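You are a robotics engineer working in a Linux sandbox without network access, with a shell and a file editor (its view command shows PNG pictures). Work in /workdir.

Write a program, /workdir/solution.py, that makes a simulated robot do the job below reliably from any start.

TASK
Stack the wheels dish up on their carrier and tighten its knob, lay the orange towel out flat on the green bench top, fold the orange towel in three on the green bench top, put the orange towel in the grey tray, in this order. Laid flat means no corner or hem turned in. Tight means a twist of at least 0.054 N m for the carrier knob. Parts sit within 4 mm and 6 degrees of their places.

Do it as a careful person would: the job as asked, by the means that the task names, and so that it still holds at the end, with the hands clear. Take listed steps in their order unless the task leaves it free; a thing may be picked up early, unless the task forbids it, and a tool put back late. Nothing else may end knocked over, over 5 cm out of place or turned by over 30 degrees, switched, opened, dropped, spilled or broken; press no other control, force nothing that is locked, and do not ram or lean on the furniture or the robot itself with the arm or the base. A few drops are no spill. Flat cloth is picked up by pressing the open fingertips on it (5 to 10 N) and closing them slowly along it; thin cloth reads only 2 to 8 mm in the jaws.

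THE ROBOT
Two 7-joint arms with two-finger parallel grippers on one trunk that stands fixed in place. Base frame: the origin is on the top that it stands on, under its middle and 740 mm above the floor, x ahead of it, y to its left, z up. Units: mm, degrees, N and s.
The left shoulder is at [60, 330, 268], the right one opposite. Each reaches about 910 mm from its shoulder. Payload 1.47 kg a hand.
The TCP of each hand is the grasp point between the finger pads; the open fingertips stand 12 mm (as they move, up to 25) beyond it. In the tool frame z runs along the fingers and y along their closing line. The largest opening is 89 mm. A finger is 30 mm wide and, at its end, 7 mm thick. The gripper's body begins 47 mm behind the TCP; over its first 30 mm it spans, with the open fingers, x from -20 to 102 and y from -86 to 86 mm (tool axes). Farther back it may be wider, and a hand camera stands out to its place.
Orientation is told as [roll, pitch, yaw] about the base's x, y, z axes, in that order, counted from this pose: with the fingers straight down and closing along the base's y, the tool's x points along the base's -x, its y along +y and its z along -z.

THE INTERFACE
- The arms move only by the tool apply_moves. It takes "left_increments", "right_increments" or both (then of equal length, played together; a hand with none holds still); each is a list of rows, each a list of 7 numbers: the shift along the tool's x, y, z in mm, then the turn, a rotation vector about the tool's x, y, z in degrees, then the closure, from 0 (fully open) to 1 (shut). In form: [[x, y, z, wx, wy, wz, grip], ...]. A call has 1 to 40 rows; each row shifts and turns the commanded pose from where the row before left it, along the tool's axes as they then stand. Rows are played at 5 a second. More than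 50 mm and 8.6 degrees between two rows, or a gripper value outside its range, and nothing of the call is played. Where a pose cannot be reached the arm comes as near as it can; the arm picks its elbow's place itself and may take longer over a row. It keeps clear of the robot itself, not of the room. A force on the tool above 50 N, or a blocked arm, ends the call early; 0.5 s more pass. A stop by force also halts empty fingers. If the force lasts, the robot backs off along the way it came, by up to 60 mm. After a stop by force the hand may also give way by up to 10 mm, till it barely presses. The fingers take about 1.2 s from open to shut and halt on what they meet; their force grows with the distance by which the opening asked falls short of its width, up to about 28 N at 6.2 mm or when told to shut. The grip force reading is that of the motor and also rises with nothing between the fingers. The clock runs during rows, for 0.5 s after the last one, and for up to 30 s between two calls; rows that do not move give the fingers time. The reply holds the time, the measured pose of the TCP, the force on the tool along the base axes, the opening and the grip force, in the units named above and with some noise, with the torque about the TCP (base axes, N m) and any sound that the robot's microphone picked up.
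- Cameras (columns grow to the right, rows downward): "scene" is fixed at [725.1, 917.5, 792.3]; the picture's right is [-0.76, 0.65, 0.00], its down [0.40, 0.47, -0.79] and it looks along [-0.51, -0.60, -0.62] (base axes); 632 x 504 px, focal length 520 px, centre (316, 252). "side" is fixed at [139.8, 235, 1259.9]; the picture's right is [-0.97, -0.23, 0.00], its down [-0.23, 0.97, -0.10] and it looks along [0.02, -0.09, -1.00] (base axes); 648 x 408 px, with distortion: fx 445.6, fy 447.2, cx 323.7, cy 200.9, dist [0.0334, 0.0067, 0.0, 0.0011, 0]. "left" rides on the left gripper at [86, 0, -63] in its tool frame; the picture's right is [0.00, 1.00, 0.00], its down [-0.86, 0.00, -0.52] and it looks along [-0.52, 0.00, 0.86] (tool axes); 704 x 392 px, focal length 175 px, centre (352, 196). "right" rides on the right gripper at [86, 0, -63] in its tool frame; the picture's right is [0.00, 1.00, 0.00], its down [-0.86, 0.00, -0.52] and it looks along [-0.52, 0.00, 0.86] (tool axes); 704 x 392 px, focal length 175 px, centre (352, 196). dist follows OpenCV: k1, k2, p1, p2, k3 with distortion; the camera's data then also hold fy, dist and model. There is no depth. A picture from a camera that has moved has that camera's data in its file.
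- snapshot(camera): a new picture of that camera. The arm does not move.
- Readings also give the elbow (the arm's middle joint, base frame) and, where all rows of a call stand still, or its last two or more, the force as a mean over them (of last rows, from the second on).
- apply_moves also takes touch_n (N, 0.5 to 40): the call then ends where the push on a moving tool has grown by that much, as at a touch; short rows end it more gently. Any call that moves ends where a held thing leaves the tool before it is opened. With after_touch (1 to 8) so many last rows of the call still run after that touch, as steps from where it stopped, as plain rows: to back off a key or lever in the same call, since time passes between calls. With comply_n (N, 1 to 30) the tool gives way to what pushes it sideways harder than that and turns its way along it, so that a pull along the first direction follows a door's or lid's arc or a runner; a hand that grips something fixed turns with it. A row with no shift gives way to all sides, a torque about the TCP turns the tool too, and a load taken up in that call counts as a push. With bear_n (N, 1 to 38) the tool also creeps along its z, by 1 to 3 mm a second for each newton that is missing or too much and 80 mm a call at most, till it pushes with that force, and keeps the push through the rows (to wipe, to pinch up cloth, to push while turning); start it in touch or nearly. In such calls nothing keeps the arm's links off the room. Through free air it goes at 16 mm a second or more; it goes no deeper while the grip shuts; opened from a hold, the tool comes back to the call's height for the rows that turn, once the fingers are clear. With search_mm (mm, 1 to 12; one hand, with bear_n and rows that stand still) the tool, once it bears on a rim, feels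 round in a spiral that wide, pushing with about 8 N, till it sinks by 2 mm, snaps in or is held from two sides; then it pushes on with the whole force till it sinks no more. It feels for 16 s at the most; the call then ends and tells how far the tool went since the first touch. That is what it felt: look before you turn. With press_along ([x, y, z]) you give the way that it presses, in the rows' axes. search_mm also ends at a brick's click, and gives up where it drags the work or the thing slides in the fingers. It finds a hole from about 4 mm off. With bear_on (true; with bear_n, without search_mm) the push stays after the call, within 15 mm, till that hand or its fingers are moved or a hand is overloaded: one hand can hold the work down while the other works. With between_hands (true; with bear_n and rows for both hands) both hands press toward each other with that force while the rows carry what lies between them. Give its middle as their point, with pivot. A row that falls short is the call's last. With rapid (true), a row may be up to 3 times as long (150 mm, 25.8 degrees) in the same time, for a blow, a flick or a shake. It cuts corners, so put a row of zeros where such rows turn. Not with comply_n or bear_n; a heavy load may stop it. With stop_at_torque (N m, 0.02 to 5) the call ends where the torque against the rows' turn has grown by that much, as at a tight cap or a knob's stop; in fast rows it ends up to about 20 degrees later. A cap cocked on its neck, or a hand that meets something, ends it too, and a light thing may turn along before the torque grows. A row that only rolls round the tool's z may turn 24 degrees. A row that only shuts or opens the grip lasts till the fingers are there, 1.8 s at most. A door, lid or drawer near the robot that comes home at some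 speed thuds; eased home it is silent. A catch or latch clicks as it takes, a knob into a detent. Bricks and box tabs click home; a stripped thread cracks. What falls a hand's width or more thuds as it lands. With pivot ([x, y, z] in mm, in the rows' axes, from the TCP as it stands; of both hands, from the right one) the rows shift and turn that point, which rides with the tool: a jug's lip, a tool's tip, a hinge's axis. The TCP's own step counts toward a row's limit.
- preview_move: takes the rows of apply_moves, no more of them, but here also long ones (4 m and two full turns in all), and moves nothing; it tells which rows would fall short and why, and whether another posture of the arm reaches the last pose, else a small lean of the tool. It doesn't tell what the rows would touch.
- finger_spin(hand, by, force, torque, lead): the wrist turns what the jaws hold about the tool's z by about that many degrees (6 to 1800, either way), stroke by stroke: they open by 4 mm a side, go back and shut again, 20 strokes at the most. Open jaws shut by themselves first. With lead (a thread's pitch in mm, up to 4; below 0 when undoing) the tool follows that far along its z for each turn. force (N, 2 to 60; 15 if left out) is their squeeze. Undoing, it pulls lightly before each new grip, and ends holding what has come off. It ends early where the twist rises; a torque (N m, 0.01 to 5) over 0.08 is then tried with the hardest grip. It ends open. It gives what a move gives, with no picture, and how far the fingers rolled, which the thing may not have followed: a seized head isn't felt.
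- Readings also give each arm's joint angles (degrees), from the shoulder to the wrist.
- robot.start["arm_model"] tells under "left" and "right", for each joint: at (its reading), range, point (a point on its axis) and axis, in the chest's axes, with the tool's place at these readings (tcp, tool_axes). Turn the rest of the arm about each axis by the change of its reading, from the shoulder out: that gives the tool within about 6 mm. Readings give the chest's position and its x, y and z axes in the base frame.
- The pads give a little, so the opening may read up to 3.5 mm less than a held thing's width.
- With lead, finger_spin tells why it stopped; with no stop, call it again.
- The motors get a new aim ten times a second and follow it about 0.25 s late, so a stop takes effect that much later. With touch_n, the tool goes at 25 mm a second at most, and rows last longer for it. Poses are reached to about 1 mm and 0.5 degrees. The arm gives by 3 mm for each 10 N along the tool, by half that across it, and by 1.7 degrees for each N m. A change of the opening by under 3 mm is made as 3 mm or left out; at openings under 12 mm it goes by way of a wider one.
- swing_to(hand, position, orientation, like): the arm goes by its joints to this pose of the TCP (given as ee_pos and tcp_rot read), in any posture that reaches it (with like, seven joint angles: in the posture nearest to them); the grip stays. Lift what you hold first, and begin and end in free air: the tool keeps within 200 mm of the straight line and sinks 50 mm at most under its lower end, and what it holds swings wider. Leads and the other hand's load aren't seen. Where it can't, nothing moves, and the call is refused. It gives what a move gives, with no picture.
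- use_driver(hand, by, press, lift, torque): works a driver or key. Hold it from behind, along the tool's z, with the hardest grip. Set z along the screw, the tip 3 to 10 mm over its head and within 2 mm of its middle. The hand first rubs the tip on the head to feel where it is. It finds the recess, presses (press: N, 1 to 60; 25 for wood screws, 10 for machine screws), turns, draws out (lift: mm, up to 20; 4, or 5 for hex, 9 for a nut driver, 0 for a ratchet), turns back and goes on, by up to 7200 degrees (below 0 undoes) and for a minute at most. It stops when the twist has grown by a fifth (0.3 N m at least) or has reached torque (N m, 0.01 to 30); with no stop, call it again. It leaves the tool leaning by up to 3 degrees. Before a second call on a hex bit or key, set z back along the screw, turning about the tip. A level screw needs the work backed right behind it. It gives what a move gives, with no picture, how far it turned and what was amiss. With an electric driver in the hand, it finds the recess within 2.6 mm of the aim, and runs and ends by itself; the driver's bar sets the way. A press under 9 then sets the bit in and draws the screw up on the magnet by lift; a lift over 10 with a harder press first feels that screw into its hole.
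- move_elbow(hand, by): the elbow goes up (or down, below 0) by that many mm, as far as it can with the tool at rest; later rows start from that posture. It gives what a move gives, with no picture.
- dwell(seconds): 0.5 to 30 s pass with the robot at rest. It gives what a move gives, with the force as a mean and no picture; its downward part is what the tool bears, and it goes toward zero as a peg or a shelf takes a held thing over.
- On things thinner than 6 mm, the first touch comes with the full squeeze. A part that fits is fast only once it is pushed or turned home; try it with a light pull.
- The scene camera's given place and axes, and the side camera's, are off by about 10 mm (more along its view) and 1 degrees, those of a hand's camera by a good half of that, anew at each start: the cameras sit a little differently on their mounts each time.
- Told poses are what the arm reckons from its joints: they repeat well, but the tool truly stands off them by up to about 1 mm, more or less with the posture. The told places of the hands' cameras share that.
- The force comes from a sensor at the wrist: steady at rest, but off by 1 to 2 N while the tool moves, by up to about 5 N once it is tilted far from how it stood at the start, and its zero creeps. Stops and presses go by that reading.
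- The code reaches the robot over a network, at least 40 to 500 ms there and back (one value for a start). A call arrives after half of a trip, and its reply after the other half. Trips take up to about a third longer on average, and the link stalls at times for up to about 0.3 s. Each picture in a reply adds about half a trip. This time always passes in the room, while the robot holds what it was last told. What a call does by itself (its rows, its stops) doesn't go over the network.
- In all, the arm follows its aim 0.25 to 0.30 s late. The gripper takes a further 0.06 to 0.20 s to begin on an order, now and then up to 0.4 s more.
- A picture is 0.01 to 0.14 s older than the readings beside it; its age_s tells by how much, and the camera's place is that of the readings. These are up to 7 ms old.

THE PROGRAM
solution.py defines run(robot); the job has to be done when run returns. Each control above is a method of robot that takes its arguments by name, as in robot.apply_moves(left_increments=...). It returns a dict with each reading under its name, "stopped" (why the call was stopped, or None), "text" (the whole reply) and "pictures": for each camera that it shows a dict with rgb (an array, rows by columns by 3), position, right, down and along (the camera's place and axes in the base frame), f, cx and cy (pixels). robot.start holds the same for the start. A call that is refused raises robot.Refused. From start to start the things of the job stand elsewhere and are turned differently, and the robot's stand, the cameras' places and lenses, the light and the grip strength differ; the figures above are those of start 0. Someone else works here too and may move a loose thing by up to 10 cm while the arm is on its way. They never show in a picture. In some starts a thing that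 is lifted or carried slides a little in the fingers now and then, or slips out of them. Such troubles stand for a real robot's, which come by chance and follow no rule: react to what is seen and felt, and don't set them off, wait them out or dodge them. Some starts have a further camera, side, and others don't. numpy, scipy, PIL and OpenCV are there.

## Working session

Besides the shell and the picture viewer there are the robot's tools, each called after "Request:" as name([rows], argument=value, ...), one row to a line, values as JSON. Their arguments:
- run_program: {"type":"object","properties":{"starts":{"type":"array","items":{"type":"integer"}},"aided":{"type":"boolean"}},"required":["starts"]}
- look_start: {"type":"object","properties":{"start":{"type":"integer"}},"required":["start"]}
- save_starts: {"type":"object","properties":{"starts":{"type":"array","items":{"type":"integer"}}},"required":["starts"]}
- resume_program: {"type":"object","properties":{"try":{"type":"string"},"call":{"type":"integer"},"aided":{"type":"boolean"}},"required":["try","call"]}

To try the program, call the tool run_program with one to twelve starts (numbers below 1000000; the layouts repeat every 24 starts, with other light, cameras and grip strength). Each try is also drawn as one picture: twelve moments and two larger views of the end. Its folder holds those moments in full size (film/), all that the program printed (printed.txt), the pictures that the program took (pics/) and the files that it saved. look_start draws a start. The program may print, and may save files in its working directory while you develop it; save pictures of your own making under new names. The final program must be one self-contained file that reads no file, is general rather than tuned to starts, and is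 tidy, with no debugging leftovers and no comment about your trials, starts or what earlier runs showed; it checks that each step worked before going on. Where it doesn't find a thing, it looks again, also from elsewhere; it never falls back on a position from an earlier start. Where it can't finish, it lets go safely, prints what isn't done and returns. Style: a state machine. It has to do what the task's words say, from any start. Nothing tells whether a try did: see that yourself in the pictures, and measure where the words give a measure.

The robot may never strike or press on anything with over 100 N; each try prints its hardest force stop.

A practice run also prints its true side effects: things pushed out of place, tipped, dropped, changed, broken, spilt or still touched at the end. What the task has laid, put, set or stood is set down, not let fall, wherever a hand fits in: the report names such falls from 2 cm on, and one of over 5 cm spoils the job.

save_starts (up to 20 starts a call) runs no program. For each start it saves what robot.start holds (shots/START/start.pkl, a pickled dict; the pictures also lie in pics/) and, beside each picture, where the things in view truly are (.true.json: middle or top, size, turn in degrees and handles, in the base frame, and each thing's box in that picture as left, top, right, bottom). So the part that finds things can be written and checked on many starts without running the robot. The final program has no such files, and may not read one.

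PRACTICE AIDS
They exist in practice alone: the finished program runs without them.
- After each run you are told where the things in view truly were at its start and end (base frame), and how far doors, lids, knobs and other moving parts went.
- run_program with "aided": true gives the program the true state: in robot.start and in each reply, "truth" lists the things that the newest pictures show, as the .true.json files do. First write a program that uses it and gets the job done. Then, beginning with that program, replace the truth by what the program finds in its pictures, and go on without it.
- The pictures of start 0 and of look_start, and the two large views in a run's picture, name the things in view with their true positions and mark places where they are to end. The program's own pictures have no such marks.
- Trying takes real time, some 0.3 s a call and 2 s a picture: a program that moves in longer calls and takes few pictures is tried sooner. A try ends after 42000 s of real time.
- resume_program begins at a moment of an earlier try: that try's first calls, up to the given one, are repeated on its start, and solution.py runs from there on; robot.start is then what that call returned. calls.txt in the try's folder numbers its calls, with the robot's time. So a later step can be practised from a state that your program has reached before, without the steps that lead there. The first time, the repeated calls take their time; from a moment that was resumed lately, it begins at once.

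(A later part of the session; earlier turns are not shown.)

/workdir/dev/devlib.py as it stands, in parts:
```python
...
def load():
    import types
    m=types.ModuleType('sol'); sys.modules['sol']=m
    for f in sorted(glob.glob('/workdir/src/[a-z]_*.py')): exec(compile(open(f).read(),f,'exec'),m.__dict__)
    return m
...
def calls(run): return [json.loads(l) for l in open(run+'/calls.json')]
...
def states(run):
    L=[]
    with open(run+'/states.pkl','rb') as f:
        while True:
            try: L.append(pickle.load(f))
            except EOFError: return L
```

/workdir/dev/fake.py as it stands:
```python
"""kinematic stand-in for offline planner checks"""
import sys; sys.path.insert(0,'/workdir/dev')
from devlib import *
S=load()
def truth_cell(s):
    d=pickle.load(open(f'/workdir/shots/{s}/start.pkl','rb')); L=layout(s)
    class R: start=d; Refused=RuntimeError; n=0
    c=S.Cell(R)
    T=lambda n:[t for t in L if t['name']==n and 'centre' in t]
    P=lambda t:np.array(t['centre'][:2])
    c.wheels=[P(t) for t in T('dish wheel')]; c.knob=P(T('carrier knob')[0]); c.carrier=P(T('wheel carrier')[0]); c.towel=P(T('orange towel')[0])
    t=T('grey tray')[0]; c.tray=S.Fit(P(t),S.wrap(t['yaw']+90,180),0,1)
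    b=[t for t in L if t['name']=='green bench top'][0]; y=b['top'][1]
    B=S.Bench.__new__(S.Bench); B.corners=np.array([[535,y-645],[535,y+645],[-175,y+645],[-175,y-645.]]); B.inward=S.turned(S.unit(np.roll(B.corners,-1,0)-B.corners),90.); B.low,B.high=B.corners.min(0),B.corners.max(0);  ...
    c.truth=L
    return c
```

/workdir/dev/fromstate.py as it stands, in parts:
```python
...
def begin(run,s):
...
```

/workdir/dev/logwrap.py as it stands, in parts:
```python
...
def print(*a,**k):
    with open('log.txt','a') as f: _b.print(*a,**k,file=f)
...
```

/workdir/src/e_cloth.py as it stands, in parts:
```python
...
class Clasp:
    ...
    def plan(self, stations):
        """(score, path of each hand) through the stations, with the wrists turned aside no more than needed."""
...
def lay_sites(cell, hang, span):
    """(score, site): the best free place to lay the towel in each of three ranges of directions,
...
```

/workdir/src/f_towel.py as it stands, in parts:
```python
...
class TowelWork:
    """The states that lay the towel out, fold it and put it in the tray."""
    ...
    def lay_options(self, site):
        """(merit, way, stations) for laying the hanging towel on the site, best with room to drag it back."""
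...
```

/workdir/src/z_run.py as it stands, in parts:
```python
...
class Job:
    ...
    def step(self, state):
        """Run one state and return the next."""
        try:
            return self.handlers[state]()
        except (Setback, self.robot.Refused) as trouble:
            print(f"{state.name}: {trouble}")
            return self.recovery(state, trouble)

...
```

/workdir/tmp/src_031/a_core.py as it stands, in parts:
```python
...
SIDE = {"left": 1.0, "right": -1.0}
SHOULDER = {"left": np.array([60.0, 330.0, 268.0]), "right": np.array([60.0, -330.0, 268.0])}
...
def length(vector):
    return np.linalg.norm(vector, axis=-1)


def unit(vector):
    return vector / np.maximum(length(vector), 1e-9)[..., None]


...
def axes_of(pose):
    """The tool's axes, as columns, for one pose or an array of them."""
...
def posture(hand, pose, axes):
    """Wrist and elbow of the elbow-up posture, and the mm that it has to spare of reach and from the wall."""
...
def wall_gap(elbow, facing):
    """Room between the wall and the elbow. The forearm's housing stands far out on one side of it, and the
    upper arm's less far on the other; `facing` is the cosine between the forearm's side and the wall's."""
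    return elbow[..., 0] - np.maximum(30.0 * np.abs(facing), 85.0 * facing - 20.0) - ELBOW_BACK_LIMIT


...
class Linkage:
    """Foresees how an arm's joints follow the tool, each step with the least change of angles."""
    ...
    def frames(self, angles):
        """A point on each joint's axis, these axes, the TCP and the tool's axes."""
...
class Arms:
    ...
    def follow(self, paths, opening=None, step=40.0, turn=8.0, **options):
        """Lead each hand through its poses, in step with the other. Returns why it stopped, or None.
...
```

```bash
cd /workdir; cat > dev/leant.py <<'EOF'
import sys; sys.path.insert(0,'/workdir/dev')
from devlib import *
import re
for run in sorted(sum((glob.glob('/workdir/runs/'+g) for g in sys.argv[1:]),[])):
    try: cs=calls(run)
    except Exception as e: continue
    for c in cs:
        t=c['r'].get('text','')
        m=[l for l in t.split('\n') if 'leant' in l or 'blocked' in l or 'struck' in l]
        if m: print(run.split('/')[-1],c['n'],c['name'],' | '.join(m)[:260])
EOF
python3 dev/leant.py '02[5-9]*' '03*'; python3 - <<'EOF'
import sys; sys.path.insert(0,'/workdir/dev')
from devlib import *
c=[c for c in calls('/workdir/runs/033_start208') if c['n']==280][0]
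print(c['r']['text']); print(np.round(c['kw']['left_increments'][:6],1))
EOF
tail -5 runs/033_start208/calls.txt | cut -c1-200; cat dev/wallfit.py | head -40
```

```text
031_start196 1064 apply_moves the left upper arm leant on something, up to 4 N
033_start208 280 apply_moves the left forearm leant on something, up to 103 N | stopped in row 1 (left hand): the arm was blocked (forearm on something outside); the commanded pose is now the measured one
clock: 633.9
left_ee_pos: [196.4, 522.7, 333.3]
left_tcp_rot: [18.6, -10.3, -95.4]
left_contact_force: [-0.5, -0.8, -0.2]
left_wrist_torque: [-0.04, -0.02, -0.01]
left_gripper_width: 2.9
left_finger_force: 13.3
left_joint angles: [-49.2, -48.5, -16.7, 139.0, 8.7, 89.6, 25.9]
left_elbow: [-73.1, 199.0, 500.1]
right_ee_pos: [184.0, 214.8, 332.5]
right_tcp_rot: [5.5, -1.9, 110.5]
right_contact_force: [-0.2, 0.8, 0.2]
right_wrist_torque: [0.07, -0.05, -0.03]
right_gripper_width: 10.9
right_finger_force: 22.0
right_joint angles: [67.1, 18.5, 9.8, 76.2, 2.5, 87.0, 145.7]
right_elbow: [107.0, -195.8, 529.2]
left joints allow a turn about the tool's z of: [300.0, -40.0]
right joints allow a turn about the tool's z of: [30.0, -350.0]
the left forearm leant on something, up to 103 N
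chest position: [-0.1, 0.2, 267.9]
chest axes: [[1.0, 0.0, 0.0], [0.0, 1.0, 0.0], [0.0, 0.0, 1.0]]
hardest press of base, trunk or arm so far: 102 N
stops so far: 1
stopped in row 1 (left hand): the arm was blocked (forearm on something outside); the commanded pose is now the measured one
[[ 13.7 -14.3  16.   -5.9   0.4   0.8   1. ]
 [  6.8  -8.    7.5  -3.    0.2   0.4   1. ]
 [  6.7  -8.5   7.1  -3.    0.2   0.4   1. ]
 [  6.6  -8.9   6.7  -3.    0.2   0.4   1. ]
 [  6.5  -9.2   6.2  -3.    0.2   0.4   1. ]
 [  1.5   0.1   8.3   5.9  -0.4  -0.6   1. ]]
442 1049.9 s snapshot
443 1051.8 s dwell
444 1053.5 s apply_moves
445 1055.1 s apply_moves
446 1057.0 s apply_moves
import sys; sys.path.insert(0,'/workdir/dev')
from devlib import *
import re
m=load()
s=pickle.load(open('/workdir/shots/0/start.pkl','rb'))
L={h:m.Linkage(h,s['arm_model'][h],s['chest position']) for h in m.HANDS}
D=[]
for run in sorted(glob.glob('/workdir/runs/0*')):
    if not os.path.exists(run+'/calls.json'): continue
    for c in calls(run):
        r=c['r']; t=r.get('text','')
        if 'left_ee_pos' not in r: continue
        for h in m.HANDS:
            if r[h+'_elbow'][0]>-55: continue
            k=re.search(r'the '+h+r' ([a-z \']+?) (leant|struck|hit)[^\n]*?up to (\d+) N',t)
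            P,A,_,_=L[h].frames(np.array(r[h+'_joint angles']))
            D.append((run[-12:],c['n'],h,k.group(1) if k else '',P[3],A[3],P[5],'blocked' in (r['stopped'] or '')))
pickle.dump(D,open('/workdir/tmp/wall.pkl','wb'))
import cv2
im=np.full((640,1300,3),255,np.uint8)
for j,h in enumerate(m.HANDS):
    X=lambda a:int(j*650+325+300*a); Y=lambda x:int(20+(-x-50)*7)
    for x in range(-50,-136,-10): cv2.line(im,(X(-1),Y(x)),(X(1),Y(x)),(220,220,220)); cv2.putText(im,str(x),(X(-1.08),Y(x)),0,0.35,(0,0,0))
    for a in np.arange(-1,1.01,.25): cv2.line(im,(X(a),Y(-50)),(X(a),Y(-135)),(220,220,220)); cv2.putText(im,'%.2f'%a,(X(a)-10,632),0,0.35,(0,0,0))
    for d in sorted(D,key=lambda d:d[3]):
        if d[2]!=h: continue
        col={'':(0,160,0),'forearm':(0,0,255),'upper arm':(255,0,0)}[d[3]]
        cv2.circle(im,(X(d[5][0]),Y(d[4][0])),4 if d[3] else 2,col,-1 if d[7] or not d[3] else 1)
cv2.imwrite('/workdir/tmp/a.png',im)
print(len(D))
```

```bash
cd /workdir; cat dev/devlib.py | head -40; cat > dev/e4.py <<'EOF'
import sys; sys.path.insert(0,'/workdir/dev')
from devlib import *
m=load()
from scipy.spatial.transform import Rotation as R
s=pickle.load(open('/workdir/shots/0/start.pkl','rb'))
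L={h:m.Linkage(h,s['arm_model'][h],s['chest position']) for h in m.HANDS}
print(s['arm_model']['left']['range'])
cs={c['n']:c for c in calls('/workdir/runs/033_start208')}
def sim(h,J,rows):
    J=np.array(J,float); P,A,t,X=L[h].frames(J); out=[]
    for r in rows:
        t=t+X@np.array(r[:3]); X=X@R.from_rotvec(r[3:6],degrees=True).as_matrix()
        for part in (0.34,0.5,1.0):
            P,A,tc,ta=L[h].frames(J); lack=np.concatenate([t-tc,R.from_matrix(X@ta.T).as_rotvec()])
            J+=part*np.degrees(np.linalg.pinv(np.vstack([np.cross(A,tc-P).T,A.T]))@lack)
        P,A,tc,ta=L[h].frames(J); out.append((J.copy(),P[3],P[5],m.wall_gap(P[3],-m.SIDE[h]*A[3,0])))
    return out
for n in (268,270,272,274,276,278,280):
    o=sim('left',cs[n-1]['r']['left_joint angles'],cs[n]['kw']['left_increments'])
    print(n,'real',np.round(cs[n]['r']['left_joint angles']),np.round(cs[n]['r']['left_elbow']))
    for k in ([len(o)-1] if n<280 else range(0,12)): print('   ',k,o[k][0].round(),o[k][1].round(),o[k][2].round(),round(o[k][3]))
P,A,_,_=L['left'].frames(np.array(cs[280]['r']['left_joint angles'])); print(P.round(),A.round(2),m.wall_gap(P[3],-A[3,0]))
EOF
python3 dev/e4.py
```

```text
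import sys,glob,json,os,pickle,numpy as np,cv2
np.set_printoptions(precision=1,suppress=True,linewidth=200)
def load():
    import types
    m=types.ModuleType('sol'); sys.modules['sol']=m
    for f in sorted(glob.glob('/workdir/src/[a-z]_*.py')): exec(compile(open(f).read(),f,'exec'),m.__dict__)
    return m
def pic(f):
    d=json.load(open(f[:-4]+'.json')); d={k:(np.array(v) if isinstance(v,list) else v) for k,v in d.items()}; d['rgb']=cv2.imread(f)[:,:,::-1].copy(); return d
def calls(run): return [json.loads(l) for l in open(run+'/calls.json')]
def shots(run):
    """(file, camera, last reading, truth, call number) for each snapshot of a run"""
    fs=[f for f in sorted(glob.glob(run+'/pics/*.png'),key=lambda f:int(os.path.basename(f).split('_')[0])) if '/000_' not in f]; out=[];k=0
    for c in calls(run):
        if 'left_ee_pos' in c['r']: last=c['r']
        if c['name']=='snapshot' and k<len(fs):
            out.append((fs[k],c['kw']['camera'],last,c['r'].get('truth'),c['n'])); k+=1
    return out
def layout(s):
    th={}
    for f in glob.glob(f'/workdir/shots/{s}/pics/*.true.json'):
        for t in json.load(open(f))['things']:
            t.pop('box',None); th[json.dumps(t)]=t
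    return list(th.values())
def grid(ims,cols):
    H=max(i.shape[0] for i in ims);W=max(i.shape[1] for i in ims)
    M=np.zeros((-(-len(ims)//cols)*H,cols*W,3),np.uint8)
    for k,i in enumerate(ims): M[k//cols*H:k//cols*H+i.shape[0],k%cols*W:k%cols*W+i.shape[1]]=i
    return M
def states(run):
    L=[]
    with open(run+'/states.pkl','rb') as f:
        while True:
            try: L.append(pickle.load(f))
            except EOFError: return L
[[-175.0, 175.0], [-116.0, 118.0], [-175.0, 175.0], [-3.0, 181.0], [-175.0, 175.0], [-95.0, 178.0], [-175.0, 175.0]]
268 real [ 12. -40. -16. 120. -11. 112.  86.] [-85. 376. 524.]
    19 [ 12. -41. -16. 120. -10. 111.  86.] [-86. 377. 523.] [240. 397. 653.] 14
270 real [ -6. -41. -22. 119.  -6. 110.  63.] [-98. 333. 521.]
    2 [ -5. -41. -22. 119.  -6. 110.  64.] [-98. 335. 521.] [189. 490. 651.] -9
272 real [-14. -44. -22. 121.  -5. 106.  55.] [-107.  307.  514.]
    0 [-14. -44. -22. 121.  -5. 106.  55.] [-106.  308.  514.] [154. 502. 648.] -28
274 real [-42. -43. -11. 128.   5. 100.  37.] [-69. 229. 517.]
    0 [-42. -43. -11. 128.   5. 100.  37.] [-68. 228. 517.] [137. 493. 623.] -12
276 real [-43. -47. -15. 134.   5.  94.  33.] [-82. 219. 505.]
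    0 [-43. -47. -15. 134.   6.  94.  33.] [-82. 218. 504.] [107. 500. 594.] -29
278 real [-55. -48. -13. 139.  12.  90.  22.] [-55. 188. 503.]
    0 [-55. -48. -13. 139.  12.  90.  22.] [-54. 188. 504.] [ 89. 503. 567.] -9
280 real [-49. -48. -17. 139.   9.  90.  26.] [-73. 199. 500.]
    0 [-67. -47. -11. 144.  18.  87.  10.] [-20. 170. 506.] [ 71. 508. 539.] 19
    1 [-67. -47. -13. 146.  19.  85.   7.] [-21. 171. 506.] [ 60. 512. 523.] 18
    2 [-67. -46. -16. 148.  20.  83.   4.] [-22. 173. 507.] [ 48. 517. 507.] 16
    3 [-67. -46. -19. 150.  21.  81.   0.] [-23. 176. 509.] [ 37. 521. 491.] 15
    4 [-67. -44. -22. 151.  22.  79.  -3.] [-24. 181. 511.] [ 27. 526. 475.] 14
    5 [-67. -43. -18. 151.  20.  78.   0.] [-19. 185. 515.] [ 50. 527. 480.] 19
    6 [-67. -42. -13. 150.  18.  77.   4.] [-14. 190. 520.] [ 74. 528. 484.] 25
    7 [-66. -45.  -7. 152.  17.  74.   9.] [-14. 179. 514.] [ 99. 510. 484.] 25
    8 [-66. -46.  -2. 154.  16.  70.  13.] [-14. 170. 508.] [125. 492. 481.] 28
    9 [-65. -47.   5. 155.  15.  67.  18.] [-12. 164. 505.] [151. 474. 478.] 33
    10 [-65. -45.   8. 153.  14.  67.  21.] [ -6. 173. 513.] [171. 475. 478.] 42
    11 [-65. -42.  11. 151.  13.  67.  24.] [  2. 183. 520.] [191. 476. 478.] 52
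[[ 60. 330. 268.]
 [ 60. 330. 268.]
 [-83. 164. 462.]
 [-73. 199. 500.]
 [ 84. 506. 566.]
 [ 84. 506. 566.]
 [152. 553. 473.]] [[ 0.   0.  -1. ]
 [-0.8  0.7  0. ]
 [ 0.5  0.6 -0.7]
 [-0.8  0.5 -0.2]
 [-0.5 -0.9  0. ]
 [-0.8  0.5 -0.4]
 [-0.3  0.2  0.9]] -25.225440133485122
```

```bash
cd /workdir; cat > dev/repick.py <<'EOF'
import sys; sys.path.insert(0,'/workdir/dev')
from devlib import *
m=load()
from scipy.spatial.transform import Rotation as R
from multiprocessing import Pool
s=pickle.load(open('/workdir/shots/0/start.pkl','rb'))
L={h:m.Linkage(h,s['arm_model'][h],s['chest position']) for h in m.HANDS}
def sim(h,J,rows):
    J=np.array(J,float); P,A,t,X=L[h].frames(J); out=[]
    for r in rows:
        t=t+X@np.array(r[:3]); X=X@R.from_rotvec(r[3:6],degrees=True).as_matrix()
        for part in (0.34,0.5,1.0):
            P,A,tc,ta=L[h].frames(J); lack=np.concatenate([t-tc,R.from_matrix(X@ta.T).as_rotvec()])
            J+=part*np.degrees(np.linalg.pinv(np.vstack([np.cross(A,tc-P).T,A.T]))@lack).clip(-30,30)
        P,A,tc,ta=L[h].frames(J); out.append(np.r_[J,P[3],P[5],m.wall_gap(P[3],-m.SIDE[h]*A[3,0]),tc])
    return np.array(out)
def one(run):
    last=None; D=[]
    try: cs=calls(run)
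    except Exception: return D
    for c in cs:
        r=c['r']
        if c['name']=='apply_moves' and last and 'left_ee_pos' in r:
            for h in m.HANDS:
                rows=c['kw'].get(h+'_increments')
                if not rows or (r['stopped'] and 'blocked' not in r['stopped']) or 'pivot' in c['kw']: continue
                o=sim(h,last[h+'_joint angles'],rows)
                D.append(dict(run=run.split('/')[-1],n=c['n'],h=h,o=o,J0=np.array(last[h+'_joint angles']),J=np.array(r[h+'_joint angles']),E=np.array(r[h+'_elbow']),dt=r['clock']-last['clock'],text=[l for l in r['text'].split('\n') if 'reach' in l or 'itself' in l]))
        if 'left_ee_pos' in r: last=r
    return D
if __name__=='__main__':
    runs=sorted(sum((glob.glob('/workdir/runs/'+g) for g in sys.argv[1:]),[]))
    with Pool(8) as p: D=sum(p.map(one,runs),[])
    pickle.dump(D,open('/workdir/tmp/repick.pkl','wb')); print(len(D))
EOF
nproc; time OMP_NUM_THREADS=1 python3 dev/repick.py '031*' '033*'; python3 - <<'EOF'
import pickle,numpy as np
np.set_printoptions(precision=0,suppress=True,linewidth=220)
D=pickle.load(open('/workdir/tmp/repick.pkl','rb'))
dev=np.array([np.linalg.norm(d['o'][-1,7:10]-d['E']) for d in D])
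print(np.histogram(dev,[0,5,10,20,40,80,1000]))
for d,e in zip(D,dev):
    if e>35: print(d['run'][-7:],d['n'],d['h'][0],len(d['o']),'dev %.0f'%e,'pred',d['o'][-1,7:10],'real',d['E'],'J',d['J'],'maxJ4 %.0f mingap %.0f'%(d['o'][:,3].max(),d['o'][:,13].min()),[t[:40] for t in d['text']])
EOF
```

```text
2
10597
(array([10162,   343,    54,    19,    12,     7]), array([   0,    5,   10,   20,   40,   80, 1000]))
tart196 382 l 7 dev 82 pred [-15. 337. 556.] real [  9. 259. 553.] J [-38. -26.  27. 176.  34.  50.  13.] maxJ4 178 mingap 75 []
tart196 383 l 5 dev 78 pred [-62. 207. 510.] real [ -4. 243. 546.] J [-40. -30.  29. 176.  34.  55.  13.] maxJ4 176 mingap 26 ['left hand out of reach, approached as fa', 'right hand out of reach, approached as f']
tart196 383 r 5 dev 48 pred [ 172. -211.  517.] real [ 191. -178.  488.] J [  38.   35.   49.  121.  -40.   42. -122.] maxJ4 121 mingap 245 ['left hand out of reach, approached as fa', 'right hand out of reach, approached as f']
tart196 701 l 5 dev 86 pred [-79. 218. 506.] real [-12. 253. 546.] J [-31. -28.  34. 175.  38.  46.  21.] maxJ4 175 mingap 16 ['left hand out of reach, approached as fa', 'right hand out of reach, approached as f']
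tart196 701 r 5 dev 45 pred [ 146. -214.  528.] real [ 167. -182.  503.] J [  43.   30.   42.  122.  -32.   39. -127.] maxJ4 122 mingap 218 ['left hand out of reach, approached as fa', 'right hand out of reach, approached as f']
tart196 905 l 6 dev 66 pred [-18. 282. 552.] real [-22. 348. 554.] J [  5. -26. -12. 178.  -1.  42.  20.] maxJ4 178 mingap 82 []
tart196 941 l 7 dev 40 pred [ -5. 283. 555.] real [-10. 323. 557.] J [ -6. -24.  -0. 178.  18.  38.  32.] maxJ4 177 mingap 93 []
tart201 469 r 12 dev 61 pred [ -49. -389.  539.] real [ -76. -436.  511.] J [-157.   39.  120.  161.  -37.   52.  -88.] maxJ4 162 mingap 29 []
tart201 476 r 8 dev 52 pred [  50. -362.  564.] real [  19. -402.  554.] J [-155.   18.  115.  122.  -17.   66.   14.] maxJ4 159 mingap 19 []
tart203 738 l 25 dev 73 pred [ 58. 305. 565.] real [ 87. 240. 550.] J [  61.    9.   23.   86.    8.   87. -122.] maxJ4 110 mingap 129 ['left hand out of reach, approached as fa']
tart203 740 r 40 dev 84 pred [ -43. -270.  541.] real [ -64. -352.  538.] J [  9. -35.  -2. 129.   4. 122.  59.] maxJ4 156 mingap 28 ['left hand out of reach, approached as fa']
tart203 811 l 13 dev 102 pred [211. 203. 491.] real [158. 272. 543.] J [  5.  17.  68. 116.   5.  51.  99.] maxJ4 129 mingap 121 ['left hand out of reach, approached as fa']
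tart203 811 r 13 dev 79 pred [ -44. -269.  540.] real [ -42. -348.  547.] J [ 12. -30.   5. 163.  11.  65.  -2.] maxJ4 165 mingap 24 ['left hand out of reach, approached as fa']
tart208 280 l 32 dev 339 pred [165. 440. 524.] real [-73. 199. 500.] J [-49. -48. -17. 139.   9.  90.  26.] maxJ4 155 mingap 14 []
tart208 280 r 32 dev 195 pred [ 214. -108.  392.] real [ 107. -196.  529.] J [ 67.  18.  10.  76.   2.  87. 146.] maxJ4 101 mingap 175 []
tart208 345 r 4 dev 58 pred [ -75. -444.  508.] real [ -23. -469.  518.] J [  63.  -43.   11.  116.   -3.  116. -160.] maxJ4 116 mingap 0 []
tart208 347 r 4 dev 36 pred [ -33. -525.  473.] real [   2. -533.  478.] J [  76.  -55.    8.  137.   -8.  108. -157.] maxJ4 137 mingap 39 []
tart209 174 l 6 dev 180 pred [154. 387. 545.] real [  3. 483. 517.] J [  52.  -29. -108.  146.   17.   58. -137.] maxJ4 155 mingap 127 []
tart210 215 r 3 dev 37 pred [ -72. -338.  535.] real [ -45. -360.  545.] J [  30.  -30.   29.  106.   14.  101. -168.] maxJ4 105 mingap 7 []
tart210 219 r 4 dev 38 pred [ -70. -389.  529.] real [ -37. -406.  539.] J [  48.  -34.   23.  120.   12.   91. -162.] maxJ4 120 mingap 5 []
tart217 239 l 7 dev 51 pred [ -7. 283. 554.] real [-11. 334. 557.] J [ -0. -24.  -5. 178.  14.  38.  32.] maxJ4 177 mingap 93 []
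tart217 364 l 9 dev 66 pred [ 97. 296. 561.] real [139. 347. 555.] J [127. -12. -89. 156. -17.  32.  38.] maxJ4 157 mingap 148 []
real	0m19.506s
user	0m38.161s
sys	0m0.213s
```

```bash
cd /workdir; cat dev/fromstate.py; python3 - <<'EOF'
import sys; sys.path.insert(0,'/workdir/dev')
from devlib import *
import re
from collections import Counter
D=pickle.load(open('/workdir/tmp/repick.pkl','rb'))
# state of each call
st={}
for run in sorted(glob.glob('/workdir/runs/03[13]*')):
    L=[(int(m.group(2)),m.group(1)) for m in re.finditer(r'^DEV ([A-Z_]+) (\d+) ',open(run+'/log.txt').read(),re.M)]
    st[run.split('/')[-1]]=L
def state(d): return [s for s in st[d['run']] if s[0]<d['n']][-1]
rows={}
for d in D:
    g=d['o'][:,13].min()
    if g<-5:
        k=(d['run'][-7:],)+state(d)+(d['h'][0],); rows.setdefault(k,[]).append(round(g))
print(len(rows),Counter(k[2] for k in rows))
for k,v in rows.items():
    if min(v)<-14: print(k,v)
EOF
```

```text
"""fromstate.py STATE steps RUN...: kinematic dry run from the last saved state of that name"""
import sys; sys.path.insert(0,'/workdir/dev')
from fakebot import *
exec(open('/workdir/dev/states.py').read().split('_step=Job.step')[0],S.__dict__)
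def begin(run,s):
    C=calls(run); r=[c['r'] for c in C if c['n']<=s['n'] and 'left_ee_pos' in c['r']][-1]
    start={**r,'arm_model':C[0]['r'].get('arm_model') or json.load(open('/workdir/dev/mounts.json'))['model']}
    class R: pass
    R.start=start; R.Refused=RuntimeError; job=S.Job(R); state=S._restore(job,s); c=job.cell
    F=Fake(c,start); F.w={h:min(c.arms.opening[h],88.9) for h in S.HANDS}; c.robot=c.arms.robot=job.robot=F; F.poly=np.array([[0,0],[1,0],[0,1.]])
    F.gap,F.j4=999,0; ik=F.ik
    def watch(h,null=0):
        ik(h,null); P,A=F.L[h].frames(F.q[h])[:2]; a=-S.SIDE[h]*A[3,0]
        F.gap=min(F.gap,P[3,0]+min(140-30*abs(a),154-85*a)); F.j4=max(F.j4,F.q[h][3])
    F.ik=watch
    return job,state,F
if __name__=='__main__':
  for run in sorted(sum((glob.glob('/workdir/runs/'+g) for g in sys.argv[3:]),[])):
    if not os.path.exists(run+"/states.pkl"): continue
    ss=[s for s in states(run) if s['state']==sys.argv[1]]
    if not ss: continue
    job,state,F=begin(run,ss[0]); log=[]; job.towel.clasp and setattr(job.towel.clasp,"ways_tried",[]); S.print=lambda *a:log.append(' '.join(map(str,a)).replace('DEV ',''))
    for k in range(int(sys.argv[2])):
        F.state=state.name; h=getattr(job.towel.clasp,'hand','right'); state=job.step(state); log.append('lean %s'%job.cell.arms.aim[h][4:].round())
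    print(run[-12:],state.name,'gap %.0f J4 %.0f el %d'%(F.gap,F.j4,getattr(F,'el',0)),' | '.join(log),F.warn or '')
94 Counter({'LAY_TOWEL': 47, 'SMOOTH_TOWEL': 13, 'CHECK_TOWEL': 10, 'LIFT_TOWEL': 8, 'STOW_TOWEL': 7, 'SCOOP_TOWEL': 4, 'FOLD_TOWEL': 2, 'BRING_OVER_ROD': 2, 'FREE_HANDS': 1})
('tart192', 385, 'LAY_TOWEL', 'l') [-7, -20]
('tart192', 599, 'LAY_TOWEL', 'l') [-8, -17, -12]
('tart194', 166, 'LAY_TOWEL', 'r') [-7, -26]
('tart195', 230, 'STOW_TOWEL', 'r') [-15, -5, -5, -10]
('tart196', 628, 'LAY_TOWEL', 'l') [-11, -16]
('tart196', 729, 'SMOOTH_TOWEL', 'l') [-19]
('tart196', 1111, 'SMOOTH_TOWEL', 'l') [-13, -24, -12]
('tart197', 237, 'FOLD_TOWEL', 'l') [-10, -17]
('tart199', 430, 'STOW_TOWEL', 'r') [-11, -23, -24, -26]
('tart201', 250, 'LAY_TOWEL', 'r') [-17, -21, -12]
('tart202', 179, 'LAY_TOWEL', 'l') [-12, -6, -11, -14, -17, -13]
('tart202', 220, 'LAY_TOWEL', 'l') [-16, -11, -23]
('tart202', 326, 'LAY_TOWEL', 'l') [-7, -21]
('tart202', 332, 'FREE_HANDS', 'l') [-25]
('tart202', 476, 'FOLD_TOWEL', 'l') [-10, -15]
('tart203', 181, 'LAY_TOWEL', 'r') [-9, -7, -21, -13, -15]
('tart203', 230, 'LAY_TOWEL', 'r') [-6, -22]
('tart203', 380, 'LAY_TOWEL', 'r') [-11, -23]
('tart203', 420, 'LAY_TOWEL', 'r') [-6, -8, -12, -21]
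('tart203', 460, 'LAY_TOWEL', 'r') [-24]
('tart203', 634, 'LAY_TOWEL', 'r') [-20, -22]
('tart203', 965, 'LAY_TOWEL', 'r') [-5, -15, -9]
('tart206', 394, 'STOW_TOWEL', 'r') [-16, -11, -13]
('tart207', 163, 'LAY_TOWEL', 'r') [-8, -6, -18, -23, -26, -21, -12]
('tart208', 267, 'LAY_TOWEL', 'l') [-9, -28, -12, -29, -9]
('tart208', 280, 'LAY_TOWEL', 'l') [-18]
('tart210', 208, 'LAY_TOWEL', 'l') [-10, -12, -19]
('tart211', 178, 'LAY_TOWEL', 'r') [-11, -15]
('tart211', 186, 'LAY_TOWEL', 'r') [-19]
('tart211', 233, 'LAY_TOWEL', 'r') [-11, -11, -25, -12, -9, -18]
('tart211', 250, 'LAY_TOWEL', 'r') [-15]
('tart217', 262, 'SCOOP_TOWEL', 'r') [-19, -9]
('tart223', 248, 'STOW_TOWEL', 'r') [-7, -7, -5, -14, -14, -15]
('tart227', 271, 'LAY_TOWEL', 'r') [-6, -21, -22]
```

```bash
cd /workdir; cat dev/fakebot.py | head -80; cat dev/states.py
```

```text
"""kinematic dry run of the towel states (no physics): catches coding errors and reach trouble"""
import sys,time; sys.path.insert(0,'/workdir/dev')
from fake import *
from scipy.spatial.transform import Rotation as Rot
class Fake:
    Refused=RuntimeError; state=""
    def __init__(s,c,start):
        s.c=c; s.start=start; s.n=0; s.t=0; s.L=c.arms.linkage; s.q={h:np.array(start[h+'_joint angles'],float) for h in S.HANDS}
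        s.p={h:c.arms.aim[h][:3].copy() for h in S.HANDS}; s.R={h:S.axes_of(c.arms.aim[h]) for h in S.HANDS}; s.w={h:88.9 for h in S.HANDS}; s.warn=set()
        s.rng={h:np.array(start['arm_model'][h]['range']) for h in S.HANDS}
    def ik(s,h,null=0):
        for k in range(4):
            P,A,t,R=s.L[h].frames(s.q[h]); e=np.r_[s.p[h]-t,Rot.from_matrix(s.R[h]@R.T).as_rotvec()]; J=np.vstack([np.cross(A,t-P).T,A.T]); Ji=np.linalg.pinv(J)
            g=np.r_[np.cross(A[:3],P[3]-P[:3])[:,2],0,0,0,0]; d=(np.eye(7)-Ji@J)@g
            s.q[h]+=np.degrees(Ji@e).clip(-30,30)+null*np.clip(d/20,-2,2)
        if np.linalg.norm(e[:3])>5: s.warn.add(f'{h} unreachable {s.state}')
        for j in np.flatnonzero((s.q[h]<s.rng[h][:,0])|(s.q[h]>s.rng[h][:,1])): s.warn.add(f'{h} joint{j+1} {s.state}')
    def reply(s,stop=None):
        s.n+=1; r=dict(stopped=stop,clock=round(s.t))
        for h in S.HANDS:
            r.update({h+'_ee_pos':list(s.p[h]),h+'_tcp_rot':Rot.from_matrix(s.R[h]*[-1,1,-1]).as_euler('xyz',degrees=True),h+'_gripper_width':max(s.w[h],8. if s.state in('SCOOP_TOWEL','STOW_TOWEL') else 2.),h+'_contact_force':[0,0,6. if s.p[h][2]<45 else 0],h+'_joint angles':list(s.q[h])})
        return r
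    def dwell(s,seconds): return s.reply()
    def move_elbow(s,hand,by):
        for k in range(15): s.ik(hand,1)
        s.el=getattr(s,'el',0)+1; return s.reply()
    def swing_to(s,hand,position,orientation,like):
        s.q[hand]=np.array(like,float); s.p[hand]=np.array(position); s.R[hand]=Rot.from_euler('xyz',orientation,degrees=True).as_matrix()*[-1,1,-1]
        w=set(s.warn)
        for k in range(4): s.ik(hand)
        s.warn=w|{'swing '+s.state}; return s.reply()
    def apply_moves(s,**k):
        rows={h:k[h+'_increments'] for h in S.HANDS if h+'_increments' in k}; n=len(next(iter(rows.values()))); s.t+=.8; span=np.linalg.norm(s.p['left']-s.p['right']); f=3 if k.get('rapid') else 1
        for i in range(n):
            s.t+=.2
            for h,r in rows.items():
                r=np.array(r[i]); assert np.linalg.norm(r[:3])<=50*f and np.linalg.norm(r[3:6])<=8.6*f,r
                s.p[h]+=s.R[h]@r[:3]; s.R[h]=s.R[h]@Rot.from_rotvec(r[3:6],degrees=True).as_matrix(); s.w[h]=88.9*(1-r[6]); s.ik(h)
            if k.get('touch_n')==2 and np.linalg.norm(s.p['left']-s.p['right'])>(230 if span<245 else 325): return s.reply('force')
        return s.reply()
    def snapshot(s,camera):
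        if s.state=="SCOOP_TOWEL" and s.w[camera]<5: keep,s.poly=s.poly,s.poly*0.01; r=s.snap(camera); s.poly=keep; return r
        return s.snap(camera)
    def snap(s,camera):
        if camera=='scene': return
        s.n+=1; R=s.R[camera]; d=dict(position=s.p[camera]+R@[86,0,-63],right=R[:,1],down=R@[-.856,0,-.517],along=R@[-.517,0,.856],f=175,cx=352,cy=196,rgb=np.zeros((392,704,3),np.uint8))
        v=S.View(d); im=d['rgb']; im[:]=(133,160,125); t=s.c.tray
        for P,z,col in((S.oblong_corners(S.Oblong(t.centre,t.angle,330,200))[[0,2,3,1]],25,(120,120,120)),(s.poly,2,(190,80,40))):
            cv2.fillPoly(im,[(v.project(np.c_[P,np.full(len(P),z)])*16).astype(np.int32)],col,cv2.LINE_AA,4)
        return dict(pictures={camera:d})

import pickle as _pk, enum as _enum
def _dump(o,seen):
    if isinstance(o,_enum.Enum): return ('E',type(o).__name__,o.name)
    if isinstance(o,tuple) and type(o).__name__=='Part': return ('G',o.name.upper())
    if isinstance(o,tuple): return ('T',type(o).__name__,[_dump(v,seen) for v in o])
    if isinstance(o,list): return ('L',[_dump(v,seen) for v in o])
    if isinstance(o,dict): return ('D',type(o).__name__,[(_dump(k,seen),_dump(v,seen)) for k,v in o.items()])
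    if type(o).__name__ in ('Cell','Arms') and seen: return ('R',type(o).__name__)
    if type(o).__name__ in ('HandEye','Bench','Outline','Clasp','Scoop'): return ('O',type(o).__name__,_fields(o))
    if isinstance(o,np.ndarray): return ('A',o.tolist())
    if isinstance(o,np.generic): return ('V',o.item())
    return ('V',o)
def _fields(o): return {k:_dump(v,True) for k,v in vars(o).items() if k not in('robot','reading','linkage')}
def _save_state(job,state,n,path='states.pkl'):
    with open(path,'ab') as f: _pk.dump(dict(n=n,state=state.name,cell=_fields(job.cell),arms=_fields(job.cell.arms),carrier=_fields(job.carrier),towel=_fields(job.towel)),f)
def _load(d,job):
    k=d[0]; G=globals()
    if k=='E': return G[d[1]][d[2]]
    if k=='G': return G[d[1]]
    if k=='T': v=[_load(x,job) for x in d[2]]; return tuple(v) if d[1]=='tuple' else G[d[1]](*v)
    if k=='L': return [_load(x,job) for x in d[1]]
    if k=='D': v={_load(a,job):_load(b,job) for a,b in d[2]}; return Counter(v) if d[1]=='Counter' else v
    if k=='R': return job.cell if d[1]=='Cell' else job.cell.arms
    if k=='O': o=G[d[1]].__new__(G[d[1]]); _fill(o,d[2],job); return o
    if k=='A': return np.array(d[1])
    return d[1]
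def _fill(o,fields,job):
    for k,v in fields.items(): setattr(o,k,_load(v,job))
def _restore(job,s):
    for o,k in((job.cell,'cell'),(job.cell.arms,'arms'),(job.carrier,'carrier'),(job.towel,'towel')): _fill(o,s[k],job)
    return State[s['state']]
_step=Job.step
def _saving_step(self,state):
    _save_state(self,state,self.robot.n); return _step(self,state)
Job.step=_saving_step
```

```bash
cd /workdir; cat > dev/walls.py <<'EOF'
import sys; sys.path.insert(0,'/workdir/dev')
from fromstate import *
from multiprocessing import Pool
CASES=[(192,385),(192,599),(194,166),(196,628),(201,250),(202,179),(202,220),(202,326),(203,181),(203,230),(203,380),(203,420),(203,460),(203,634),(207,163),(208,267),(210,208),(211,178),(211,186),(211,233),(227,271),(195,230),(199,430),(206,394),(223,248)]
def one(case):
    run=glob.glob('/workdir/runs/03[13]_start%d'%case[0])[0]
    s=[s for s in states(run) if s['n']==case[1] and s['state'] in('LAY_TOWEL','STOW_TOWEL')][0]
    job,state,F=begin(run,s); T=job.towel; T.ways_tried=[]; log=[]; S.print=lambda *a:log.append(' '.join(map(str,a)).replace('DEV ',''))
    for k,v in vars(S.TowelWork(job.cell)).items():
        if not hasattr(T,k): setattr(T,k,v)
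    info=[]; follow=job.cell.arms.follow
    def spy(paths,**k):
        for h,p in paths.items():
            p=np.array(p); w,e,sp=S.posture(h,p,S.axes_of(p)); out=S.unit((w-S.SHOULDER[h])*[1,1,0])
            info.append((S.wall_gap(e,S.SIDE[h]*out[:,1]).min(),S.length((w-S.SHOULDER[h])[:,:2]).min(),S.length(p[:,4:]).max()))
        return follow(paths,**k)
    job.cell.arms.follow=spy; F.state=state.name; t=time.time(); nxt=job.step(state); I=np.array(info)
    return '%d/%d %s up-gap %.0f ahead %.0f lean %.0f | gap %.0f el %d %s %s %.0fs'%(*case,nxt.name[:7],I[:,0].min(),I[:,1].min(),I[:,2].max(),F.gap,getattr(F,'el',0),' '.join(l.split('[')[0] if 'carry' in l else l for l in log if not l.startswith('side')),F.warn or '',time.time()-t)
if __name__=='__main__':
    with Pool(2) as p:
        for l in p.imap(one,CASES): print(l,flush=True)
EOF
time OMP_NUM_THREADS=1 python3 dev/walls.py
```

```text
192/385 CHECK_T up-gap 25 ahead 169 lean 36 | gap 41 el 3 site [325.  55.  10. 197.] carry -0.6   4s
192/599 CHECK_T up-gap 18 ahead 128 lean 12 | gap 42 el 3 site [325.  55.  10. 226.] carry -0.2   4s
194/166 CHECK_T up-gap 24 ahead 133 lean 24 | gap 31 el 6 site [270. 145.  40. 212.] carry -0.6   4s
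196/628 CHECK_T up-gap 20 ahead 151 lean 27 | gap 45 el 2 site [310. 145. -35.   0.] carry -1.1   2s
201/250 CHECK_T up-gap 19 ahead 154 lean 24 | gap 41 el 1 site [310.   0.   0. 198.] carry -0.8   3s
202/179 CHECK_T up-gap 18 ahead 174 lean 49 | gap 34 el 4 site [250. 165.  40. 120.] carry -3.0   3s
202/220 CHECK_T up-gap 17 ahead 127 lean 27 | gap 24 el 6 site [250. 165.  40. 225.] carry -0.8   3s
202/326 CHECK_T up-gap 19 ahead 129 lean 54 | gap 31 el 4 site [250. 165.  40. 234.] carry -18.2   4s
203/181 CHECK_T up-gap 16 ahead 161 lean 49 | gap 30 el 3 site [ 245. -170.  -40.  189.] carry -2.4   3s
203/230 CHECK_T up-gap 17 ahead 140 lean 38 | gap 37 el 5 site [ 245. -170.  -40.  228.] carry -2.2   3s
203/380 CHECK_T up-gap 17 ahead 145 lean 48 | gap 40 el 3 site [ 245. -170.  -40.  220.] carry -2.1   3s
203/420 CHECK_T up-gap 20 ahead 158 lean 48 | gap 31 el 4 site [ 245. -170.  -40.  237.] carry -2.5   3s
203/460 CHECK_T up-gap 16 ahead 130 lean 38 | gap 40 el 5 site [ 245. -170.  -40.  209.] carry -2.1   3s
203/634 CHECK_T up-gap 19 ahead 148 lean 48 | gap 40 el 2 site [ 245. -170.  -40.  233.] carry -2.9   3s
207/163 CHECK_T up-gap 17 ahead 140 lean 24 | gap 41 el 5 site [310. -10.   0. 225.] carry -0.4   4s
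208/267 CHECK_T up-gap 17 ahead 173 lean 38 | gap 28 el 4 site [345. 385.  -5. 304.] carry -21.4   4s
210/208 CHECK_T up-gap 18 ahead 130 lean 34 | gap 35 el 5 site [335. 125.   5. 239.] carry -3.1  {'right joint7 LAY_TOWEL'} 3s
211/178 CHECK_T up-gap 20 ahead 131 lean 38 | gap 31 el 3 site [ 270. -140.  -35.  186.] carry -1.8   3s
211/186 CHECK_T up-gap 19 ahead 156 lean 38 | gap 29 el 3 site [ 270. -140.  -35.  186.] carry -2.2   3s
211/233 CHECK_T up-gap 19 ahead 142 lean 54 | gap 39 el 6 site [ 270. -140.  -35.  215.] carry -14.4   4s
227/271 CHECK_T up-gap 18 ahead 164 lean 49 | gap 31 el 2 site [ 245. -170.  -40.  180.] carry -2.4   3smultiprocessing.pool.RemoteTraceback: 
"""
Traceback (most recent call last):
  File "/workdir/dev/walls.py", line 17, in one
    job.cell.arms.follow=spy; F.state=state.name; t=time.time(); nxt=job.step(state); I=np.array(info)
                                                                     ~~~~~~~~^^^^^^^
  File "/workdir/src/z_run.py", line 52, in step
    return self.handlers[state]()
           ~~~~~~~~~~~~~~~~~~~~^^
  File "/workdir/src/f_towel.py", line 395, in stow_towel
    scoop.let_go(lean=scoop.poses[scoop.hand][4:])
    ~~~~~~~~~~~~^^^^^^^^^^^^^^^^^^^^^^^^^^^^^^^^^^
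  File "/workdir/src/e_cloth.py", line 282, in let_go
    self.sweep([*np.arange(16.0, opening, 8.0), opening], lean)
    ~~~~~~~~~~^^^^^^^^^^^^^^^^^^^^^^^^^^^^^^^^^^^^^^^^^^^^^^^^^
  File "/workdir/src/e_cloth.py", line 246, in sweep
    poses = [pose_holding(pin, self.inner_tip(width), aim[3], lean + self.dip(width) * outward) for width in np.maximum(openings, 7.0)]
                                                                     ~~~~~~~~^^^^^^^
  File "/workdir/src/e_cloth.py", line 240, in dip
    return min(math.degrees(self.step_down / (opening + 7.0)), 8.0)
                            ^^^^^^^^^^^^^^
AttributeError: 'Scoop' object has no attribute 'step_down'
"""

The above exception was the direct cause of the following exception:

Traceback (most recent call last):
  File "/workdir/dev/walls.py", line 21, in <module>
    for l in p.imap(one,CASES): print(l,flush=True)
             ~~~~~~^^^^^^^^^^^
AttributeError: 'Scoop' object has no attribute 'step_down'

real	0m36.345s
user	1m3.548s
sys	0m7.550s
```

```bash
cd /workdir; python3 - <<'EOF'
import glob,re,numpy as np
from collections import defaultdict
D=defaultdict(list)
for run in sorted(glob.glob('/workdir/runs/03[13]*')):
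    st=None
    for l in open(run+'/log.txt'):
        m=re.match(r'DEV ([A-Z_]+) (\d+) ',l)
        if m: st=m.groups()
        m=re.match(r'DEV carry (\S+) \[(.*)\]',l)
        if m: D[st[0]].append((float(m.group(1)),int(run[-3:]),int(st[1]),float(m.group(2).split()[-1])))
for k,v in D.items():
    s=np.array([x[0] for x in v]); print(k,len(v),np.histogram(s,[-1000,-70,-40,-25,-15,-8,1])[0],[x for x in v if x[0]<-12])
EOF
```

```text
LIFT_TOWEL 162 [  0   0   0   0   0 162] []
LAY_TOWEL 166 [  0   1   1   3   3 158] [(-18.2, 202, 326, 234.0), (-21.4, 208, 267, 304.0), (-20.7, 208, 280, 304.0), (-13.7, 208, 337, 209.0), (-14.4, 211, 233, 215.0), (-29.4, 220, 172, 280.0), (-42.3, 220, 174, 277.0)]
FOLD_TOWEL 29 [ 0  0  0  0  0 29] []
SCOOP_TOWEL 30 [ 0  0  0  0  0 30] []
STOW_TOWEL 56 [ 0  0  0  0  0 56] []
```

```bash
cd /workdir; cat > dev/e5.py <<'EOF'
import sys; sys.path.insert(0,'/workdir/dev')
from fromstate import *
for case in [(202,326),(208,267),(208,280),(208,337),(211,233),(220,172),(220,174)]:
    run=glob.glob('/workdir/runs/03[13]_start%d'%case[0])[0]
    s=[s for s in states(run) if s['n']==case[1] and s['state']=='LAY_TOWEL'][0]
    job,state,F=begin(run,s); T=job.towel; T.ways_tried=getattr(T,'ways_tried',[]); S.print=lambda *a:0
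    size=(254.,356.) if T.clasp.station[4]>254 else (356.,254.)
    print(case,'station',T.clasp.station.round(),'side',T.lay_side,'carrier',job.cell.carrier.round(),'tray',job.cell.tray.centre.round())
    for score,site in S.lay_sites(job.cell,*size):
        print('   site %.0f'%score,site.centre,site.angle,[(round(m),round(w),round(T.clasp.plan(st)[0])) for m,w,st in T.lay_options(site)])
EOF
OMP_NUM_THREADS=1 python3 dev/e5.py; grep -n "LAY_TOWEL 172" -B12 -A22 runs/033_start220/log.txt | cut -c1-150
```

```text
(202, 326) station [195.  80. 366.  30. 234.] side -90.0 carrier [312. -75.] tray [ 306. -614.]
   site 14 [350. 195.] -80.0 [(-2, -80, -2), (2, -80, -2), (-41, 100, -1), (-37, 100, -1), (-137, 100, -137), (-125, 100, -129), (-154, 280, -114), (-153, 280, -117)]
   site 38 [255. 120.] 25.0 [(-6, 25, -6), (0, 25, -6), (-46, 205, -6), (-43, 205, -6)]
   site 47 [250. 165.] 40.0 [(-18, 40, -18), (-14, 40, -18), (-58, 220, -18), (-53, 220, -17)]
(208, 267) station [ 423. -124.  366.   92.  304.] side -90.0 carrier [271. 116.] tray [ 336. -381.]
   site 20 [315. -75.] -65.0 [(-3, -65, -3), (-2, -65, -3), (-42, 115, -2), (-41, 115, -2)]
   site 53 [345. 385.] -5.0 [(-24, -5, -24), (-17, -5, -21), (-41, 175, -1), (-37, 175, -1)]
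   site 36 [260. -80.] 75.0 [(-21, -105, -21), (-18, -105, -20), (-66, 75, -26), (-64, 75, -25), (-26, 75, -26), (-25, 75, -26), (-45, 255, -5), (-43, 255, -5)]
(208, 280) station [193. 366. 310.  86. 304.] side -90.0 carrier [271. 116.] tray [ 336. -381.]
   site 20 [315. -75.] -65.0 [(-4, -65, -4), (-3, -65, -4), (-43, 115, -3), (-42, 115, -3)]
   site 53 [345. 385.] -5.0 [(-85, -5, -25), (-74, -5, -18), (-41, 175, -1), (-38, 175, -2)]
   site 36 [260. -80.] 75.0 [(-21, -105, -21), (-19, -105, -21), (-66, 75, -26), (-64, 75, -25), (-26, 75, -26), (-25, 75, -26), (-45, 255, -5), (-43, 255, -5)]
(208, 337) station [327. 385. 366.  -4. 209.] side -90.0 carrier [271. 116.] tray [ 336. -381.]
   site -22 [250. -75.] -30.0 [(-25, -30, -25), (-24, -30, -25), (-52, 150, -12)]
   site 35 [330. -85.] 0.0 [(-11, 0, -11), (-10, 0, -14), (-59, 180, -19), (-54, 180, -19)]
   site 10 [320. -70.] 30.0 [(-35, 30, -35), (-81, 210, -41), (-80, 210, -41)]
(211, 233) station [ 360. -157.  366.  169.  215.] side -90.0 carrier [321.  95.] tray [ 245. -520.]
   site 54 [ 270. -140.] -35.0 [(-11, -35, -11), (-10, -35, -14), (-55, 145, -15), (-49, 145, -13)]
   site 47 [ 270. -115.] -25.0 [(-6, -25, -6), (-2, -25, -6), (-46, 155, -6), (-42, 155, -6)]
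   site 26 [ 360. -175.] 80.0 [(-124, -100, -124), (-117, -100, -122), (-159, 80, -119), (-156, 80, -120), (-2, 80, -2), (2, 80, -2), (-40, 260, 0), (-36, 260, -1)]
(220, 172) station [357. 114. 366. 147. 280.] side 90.0 carrier [255. -54.] tray [ 190. -543.]
   site 44 [315. 200.] -30.0 [(-41, 150, -41), (-40, 150, -41), (-89, -30, -49), (-89, -30, -51)]
   site 55 [335. 195.] -15.0 [(-30, 165, -30), (-24, 165, -29), (-67, -15, -27), (-63, -15, -27)]
   site 12 [310. 145.] 55.0 [(-3, 235, -3), (-2, 235, -3), (-42, 55, -2), (-41, 55, -2)]
(220, 174) station [242. 219.  21.  74. 277.] side 90.0 carrier [255. -54.] tray [ 190. -543.]
   site 44 [315. 200.] -30.0 [(-42, 150, -42), (-41, 150, -42), (-91, -30, -51), (-89, -30, -51)]
   site 55 [335. 195.] -15.0 [(-92, 165, -32), (-86, 165, -31), (-70, -15, -30), (-65, -15, -29)]
   site 12 [310. 145.] 55.0 [(-12, 235, -12), (-11, 235, -12), (-52, 55, -12), (-51, 55, -12)]
49-DEV LAY_TOWEL 150 289.1 4 [254.64278377 -53.79981332]
50-DEV site [310. 145. -35. 175.]
51-DEV side same -35
52-DEV carry -2.8 [434.  58.   4.  55. 175.]
53-DEV CHECK_TOWEL 160 321.5 4 [254.64278377 -53.79981332]
54-DEV outline [357. 114. -34. 249. 227.  48.] True
55-DEV LIFT_TOWEL 162 325.2 4 [254.64278377 -53.79981332]
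56-DEV
57-DEV corners 0 [(np.float64(2.5), -2), (np.float64(2.5), -6), (np.float64(1.8), -2), (np.float64(1.4), -4), (np.float64(1.3), -4)]
58-DEV pinch [array([ 227.,   80.,   24., -208.,   -0.,    0.]), array([378., -19.,  24., -48.,   0.,  -0.])]
59-DEV widths [2.9, 4.3]
60-DEV carry -1.2 [357. 114. 366. 147. 170.]
61:DEV LAY_TOWEL 172 356.9 4 [254.64278377 -53.79981332]
62-DEV site [335. 195. -15. 280.]
63-DEV side same 165
64-DEV carry -29.4 [214. 227.   3.  75. 280.]
65-LAY_TOWEL: an arm fell short
66-DEV REGAIN_TOWEL 174 377.8 4 [254.64278377 -53.79981332]
67-DEV LAY_TOWEL 174 377.8 4 [254.64278377 -53.79981332]
68-DEV site [315. 200. -30. 277.]
69-DEV side same 150
70-DEV carry -42.3 [224. 252.   3.  60. 277.]
71-DEV CHECK_TOWEL 177 410.3 4 [254.64278377 -53.79981332]
72-DEV outline [298. 204.  57. 345. 242.  75.] True
73-DEV LIFT_TOWEL 180 416.4 4 [254.64278377 -53.79981332]
74-DEV
75-DEV corners 0 [(np.float64(1.2), -3), (np.float64(1.2), -13), (np.float64(0.9), -20), (np.float64(0.4), -6), (np.float64(0.2), 0)]
76-DEV pinch [array([291., 377.,  24., 157.,  -0.,   0.]), array([449., 265.,  25., -76.,   2.,  -7.])]
77-DEV widths [2.9, 2.5]
78-DEV carry -2.2 [298. 204. 366. 145. 180.]
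79-DEV LAY_TOWEL 189 440.0 4 [254.64278377 -53.79981332]
80-DEV site [310. 145. -35. 194.]
81-DEV side same -35
82-DEV carry -3.1 [434.  58.   4.  55. 194.]
83-DEV CHECK_TOWEL 192 458.1 4 [254.64278377 -53.79981332]
```

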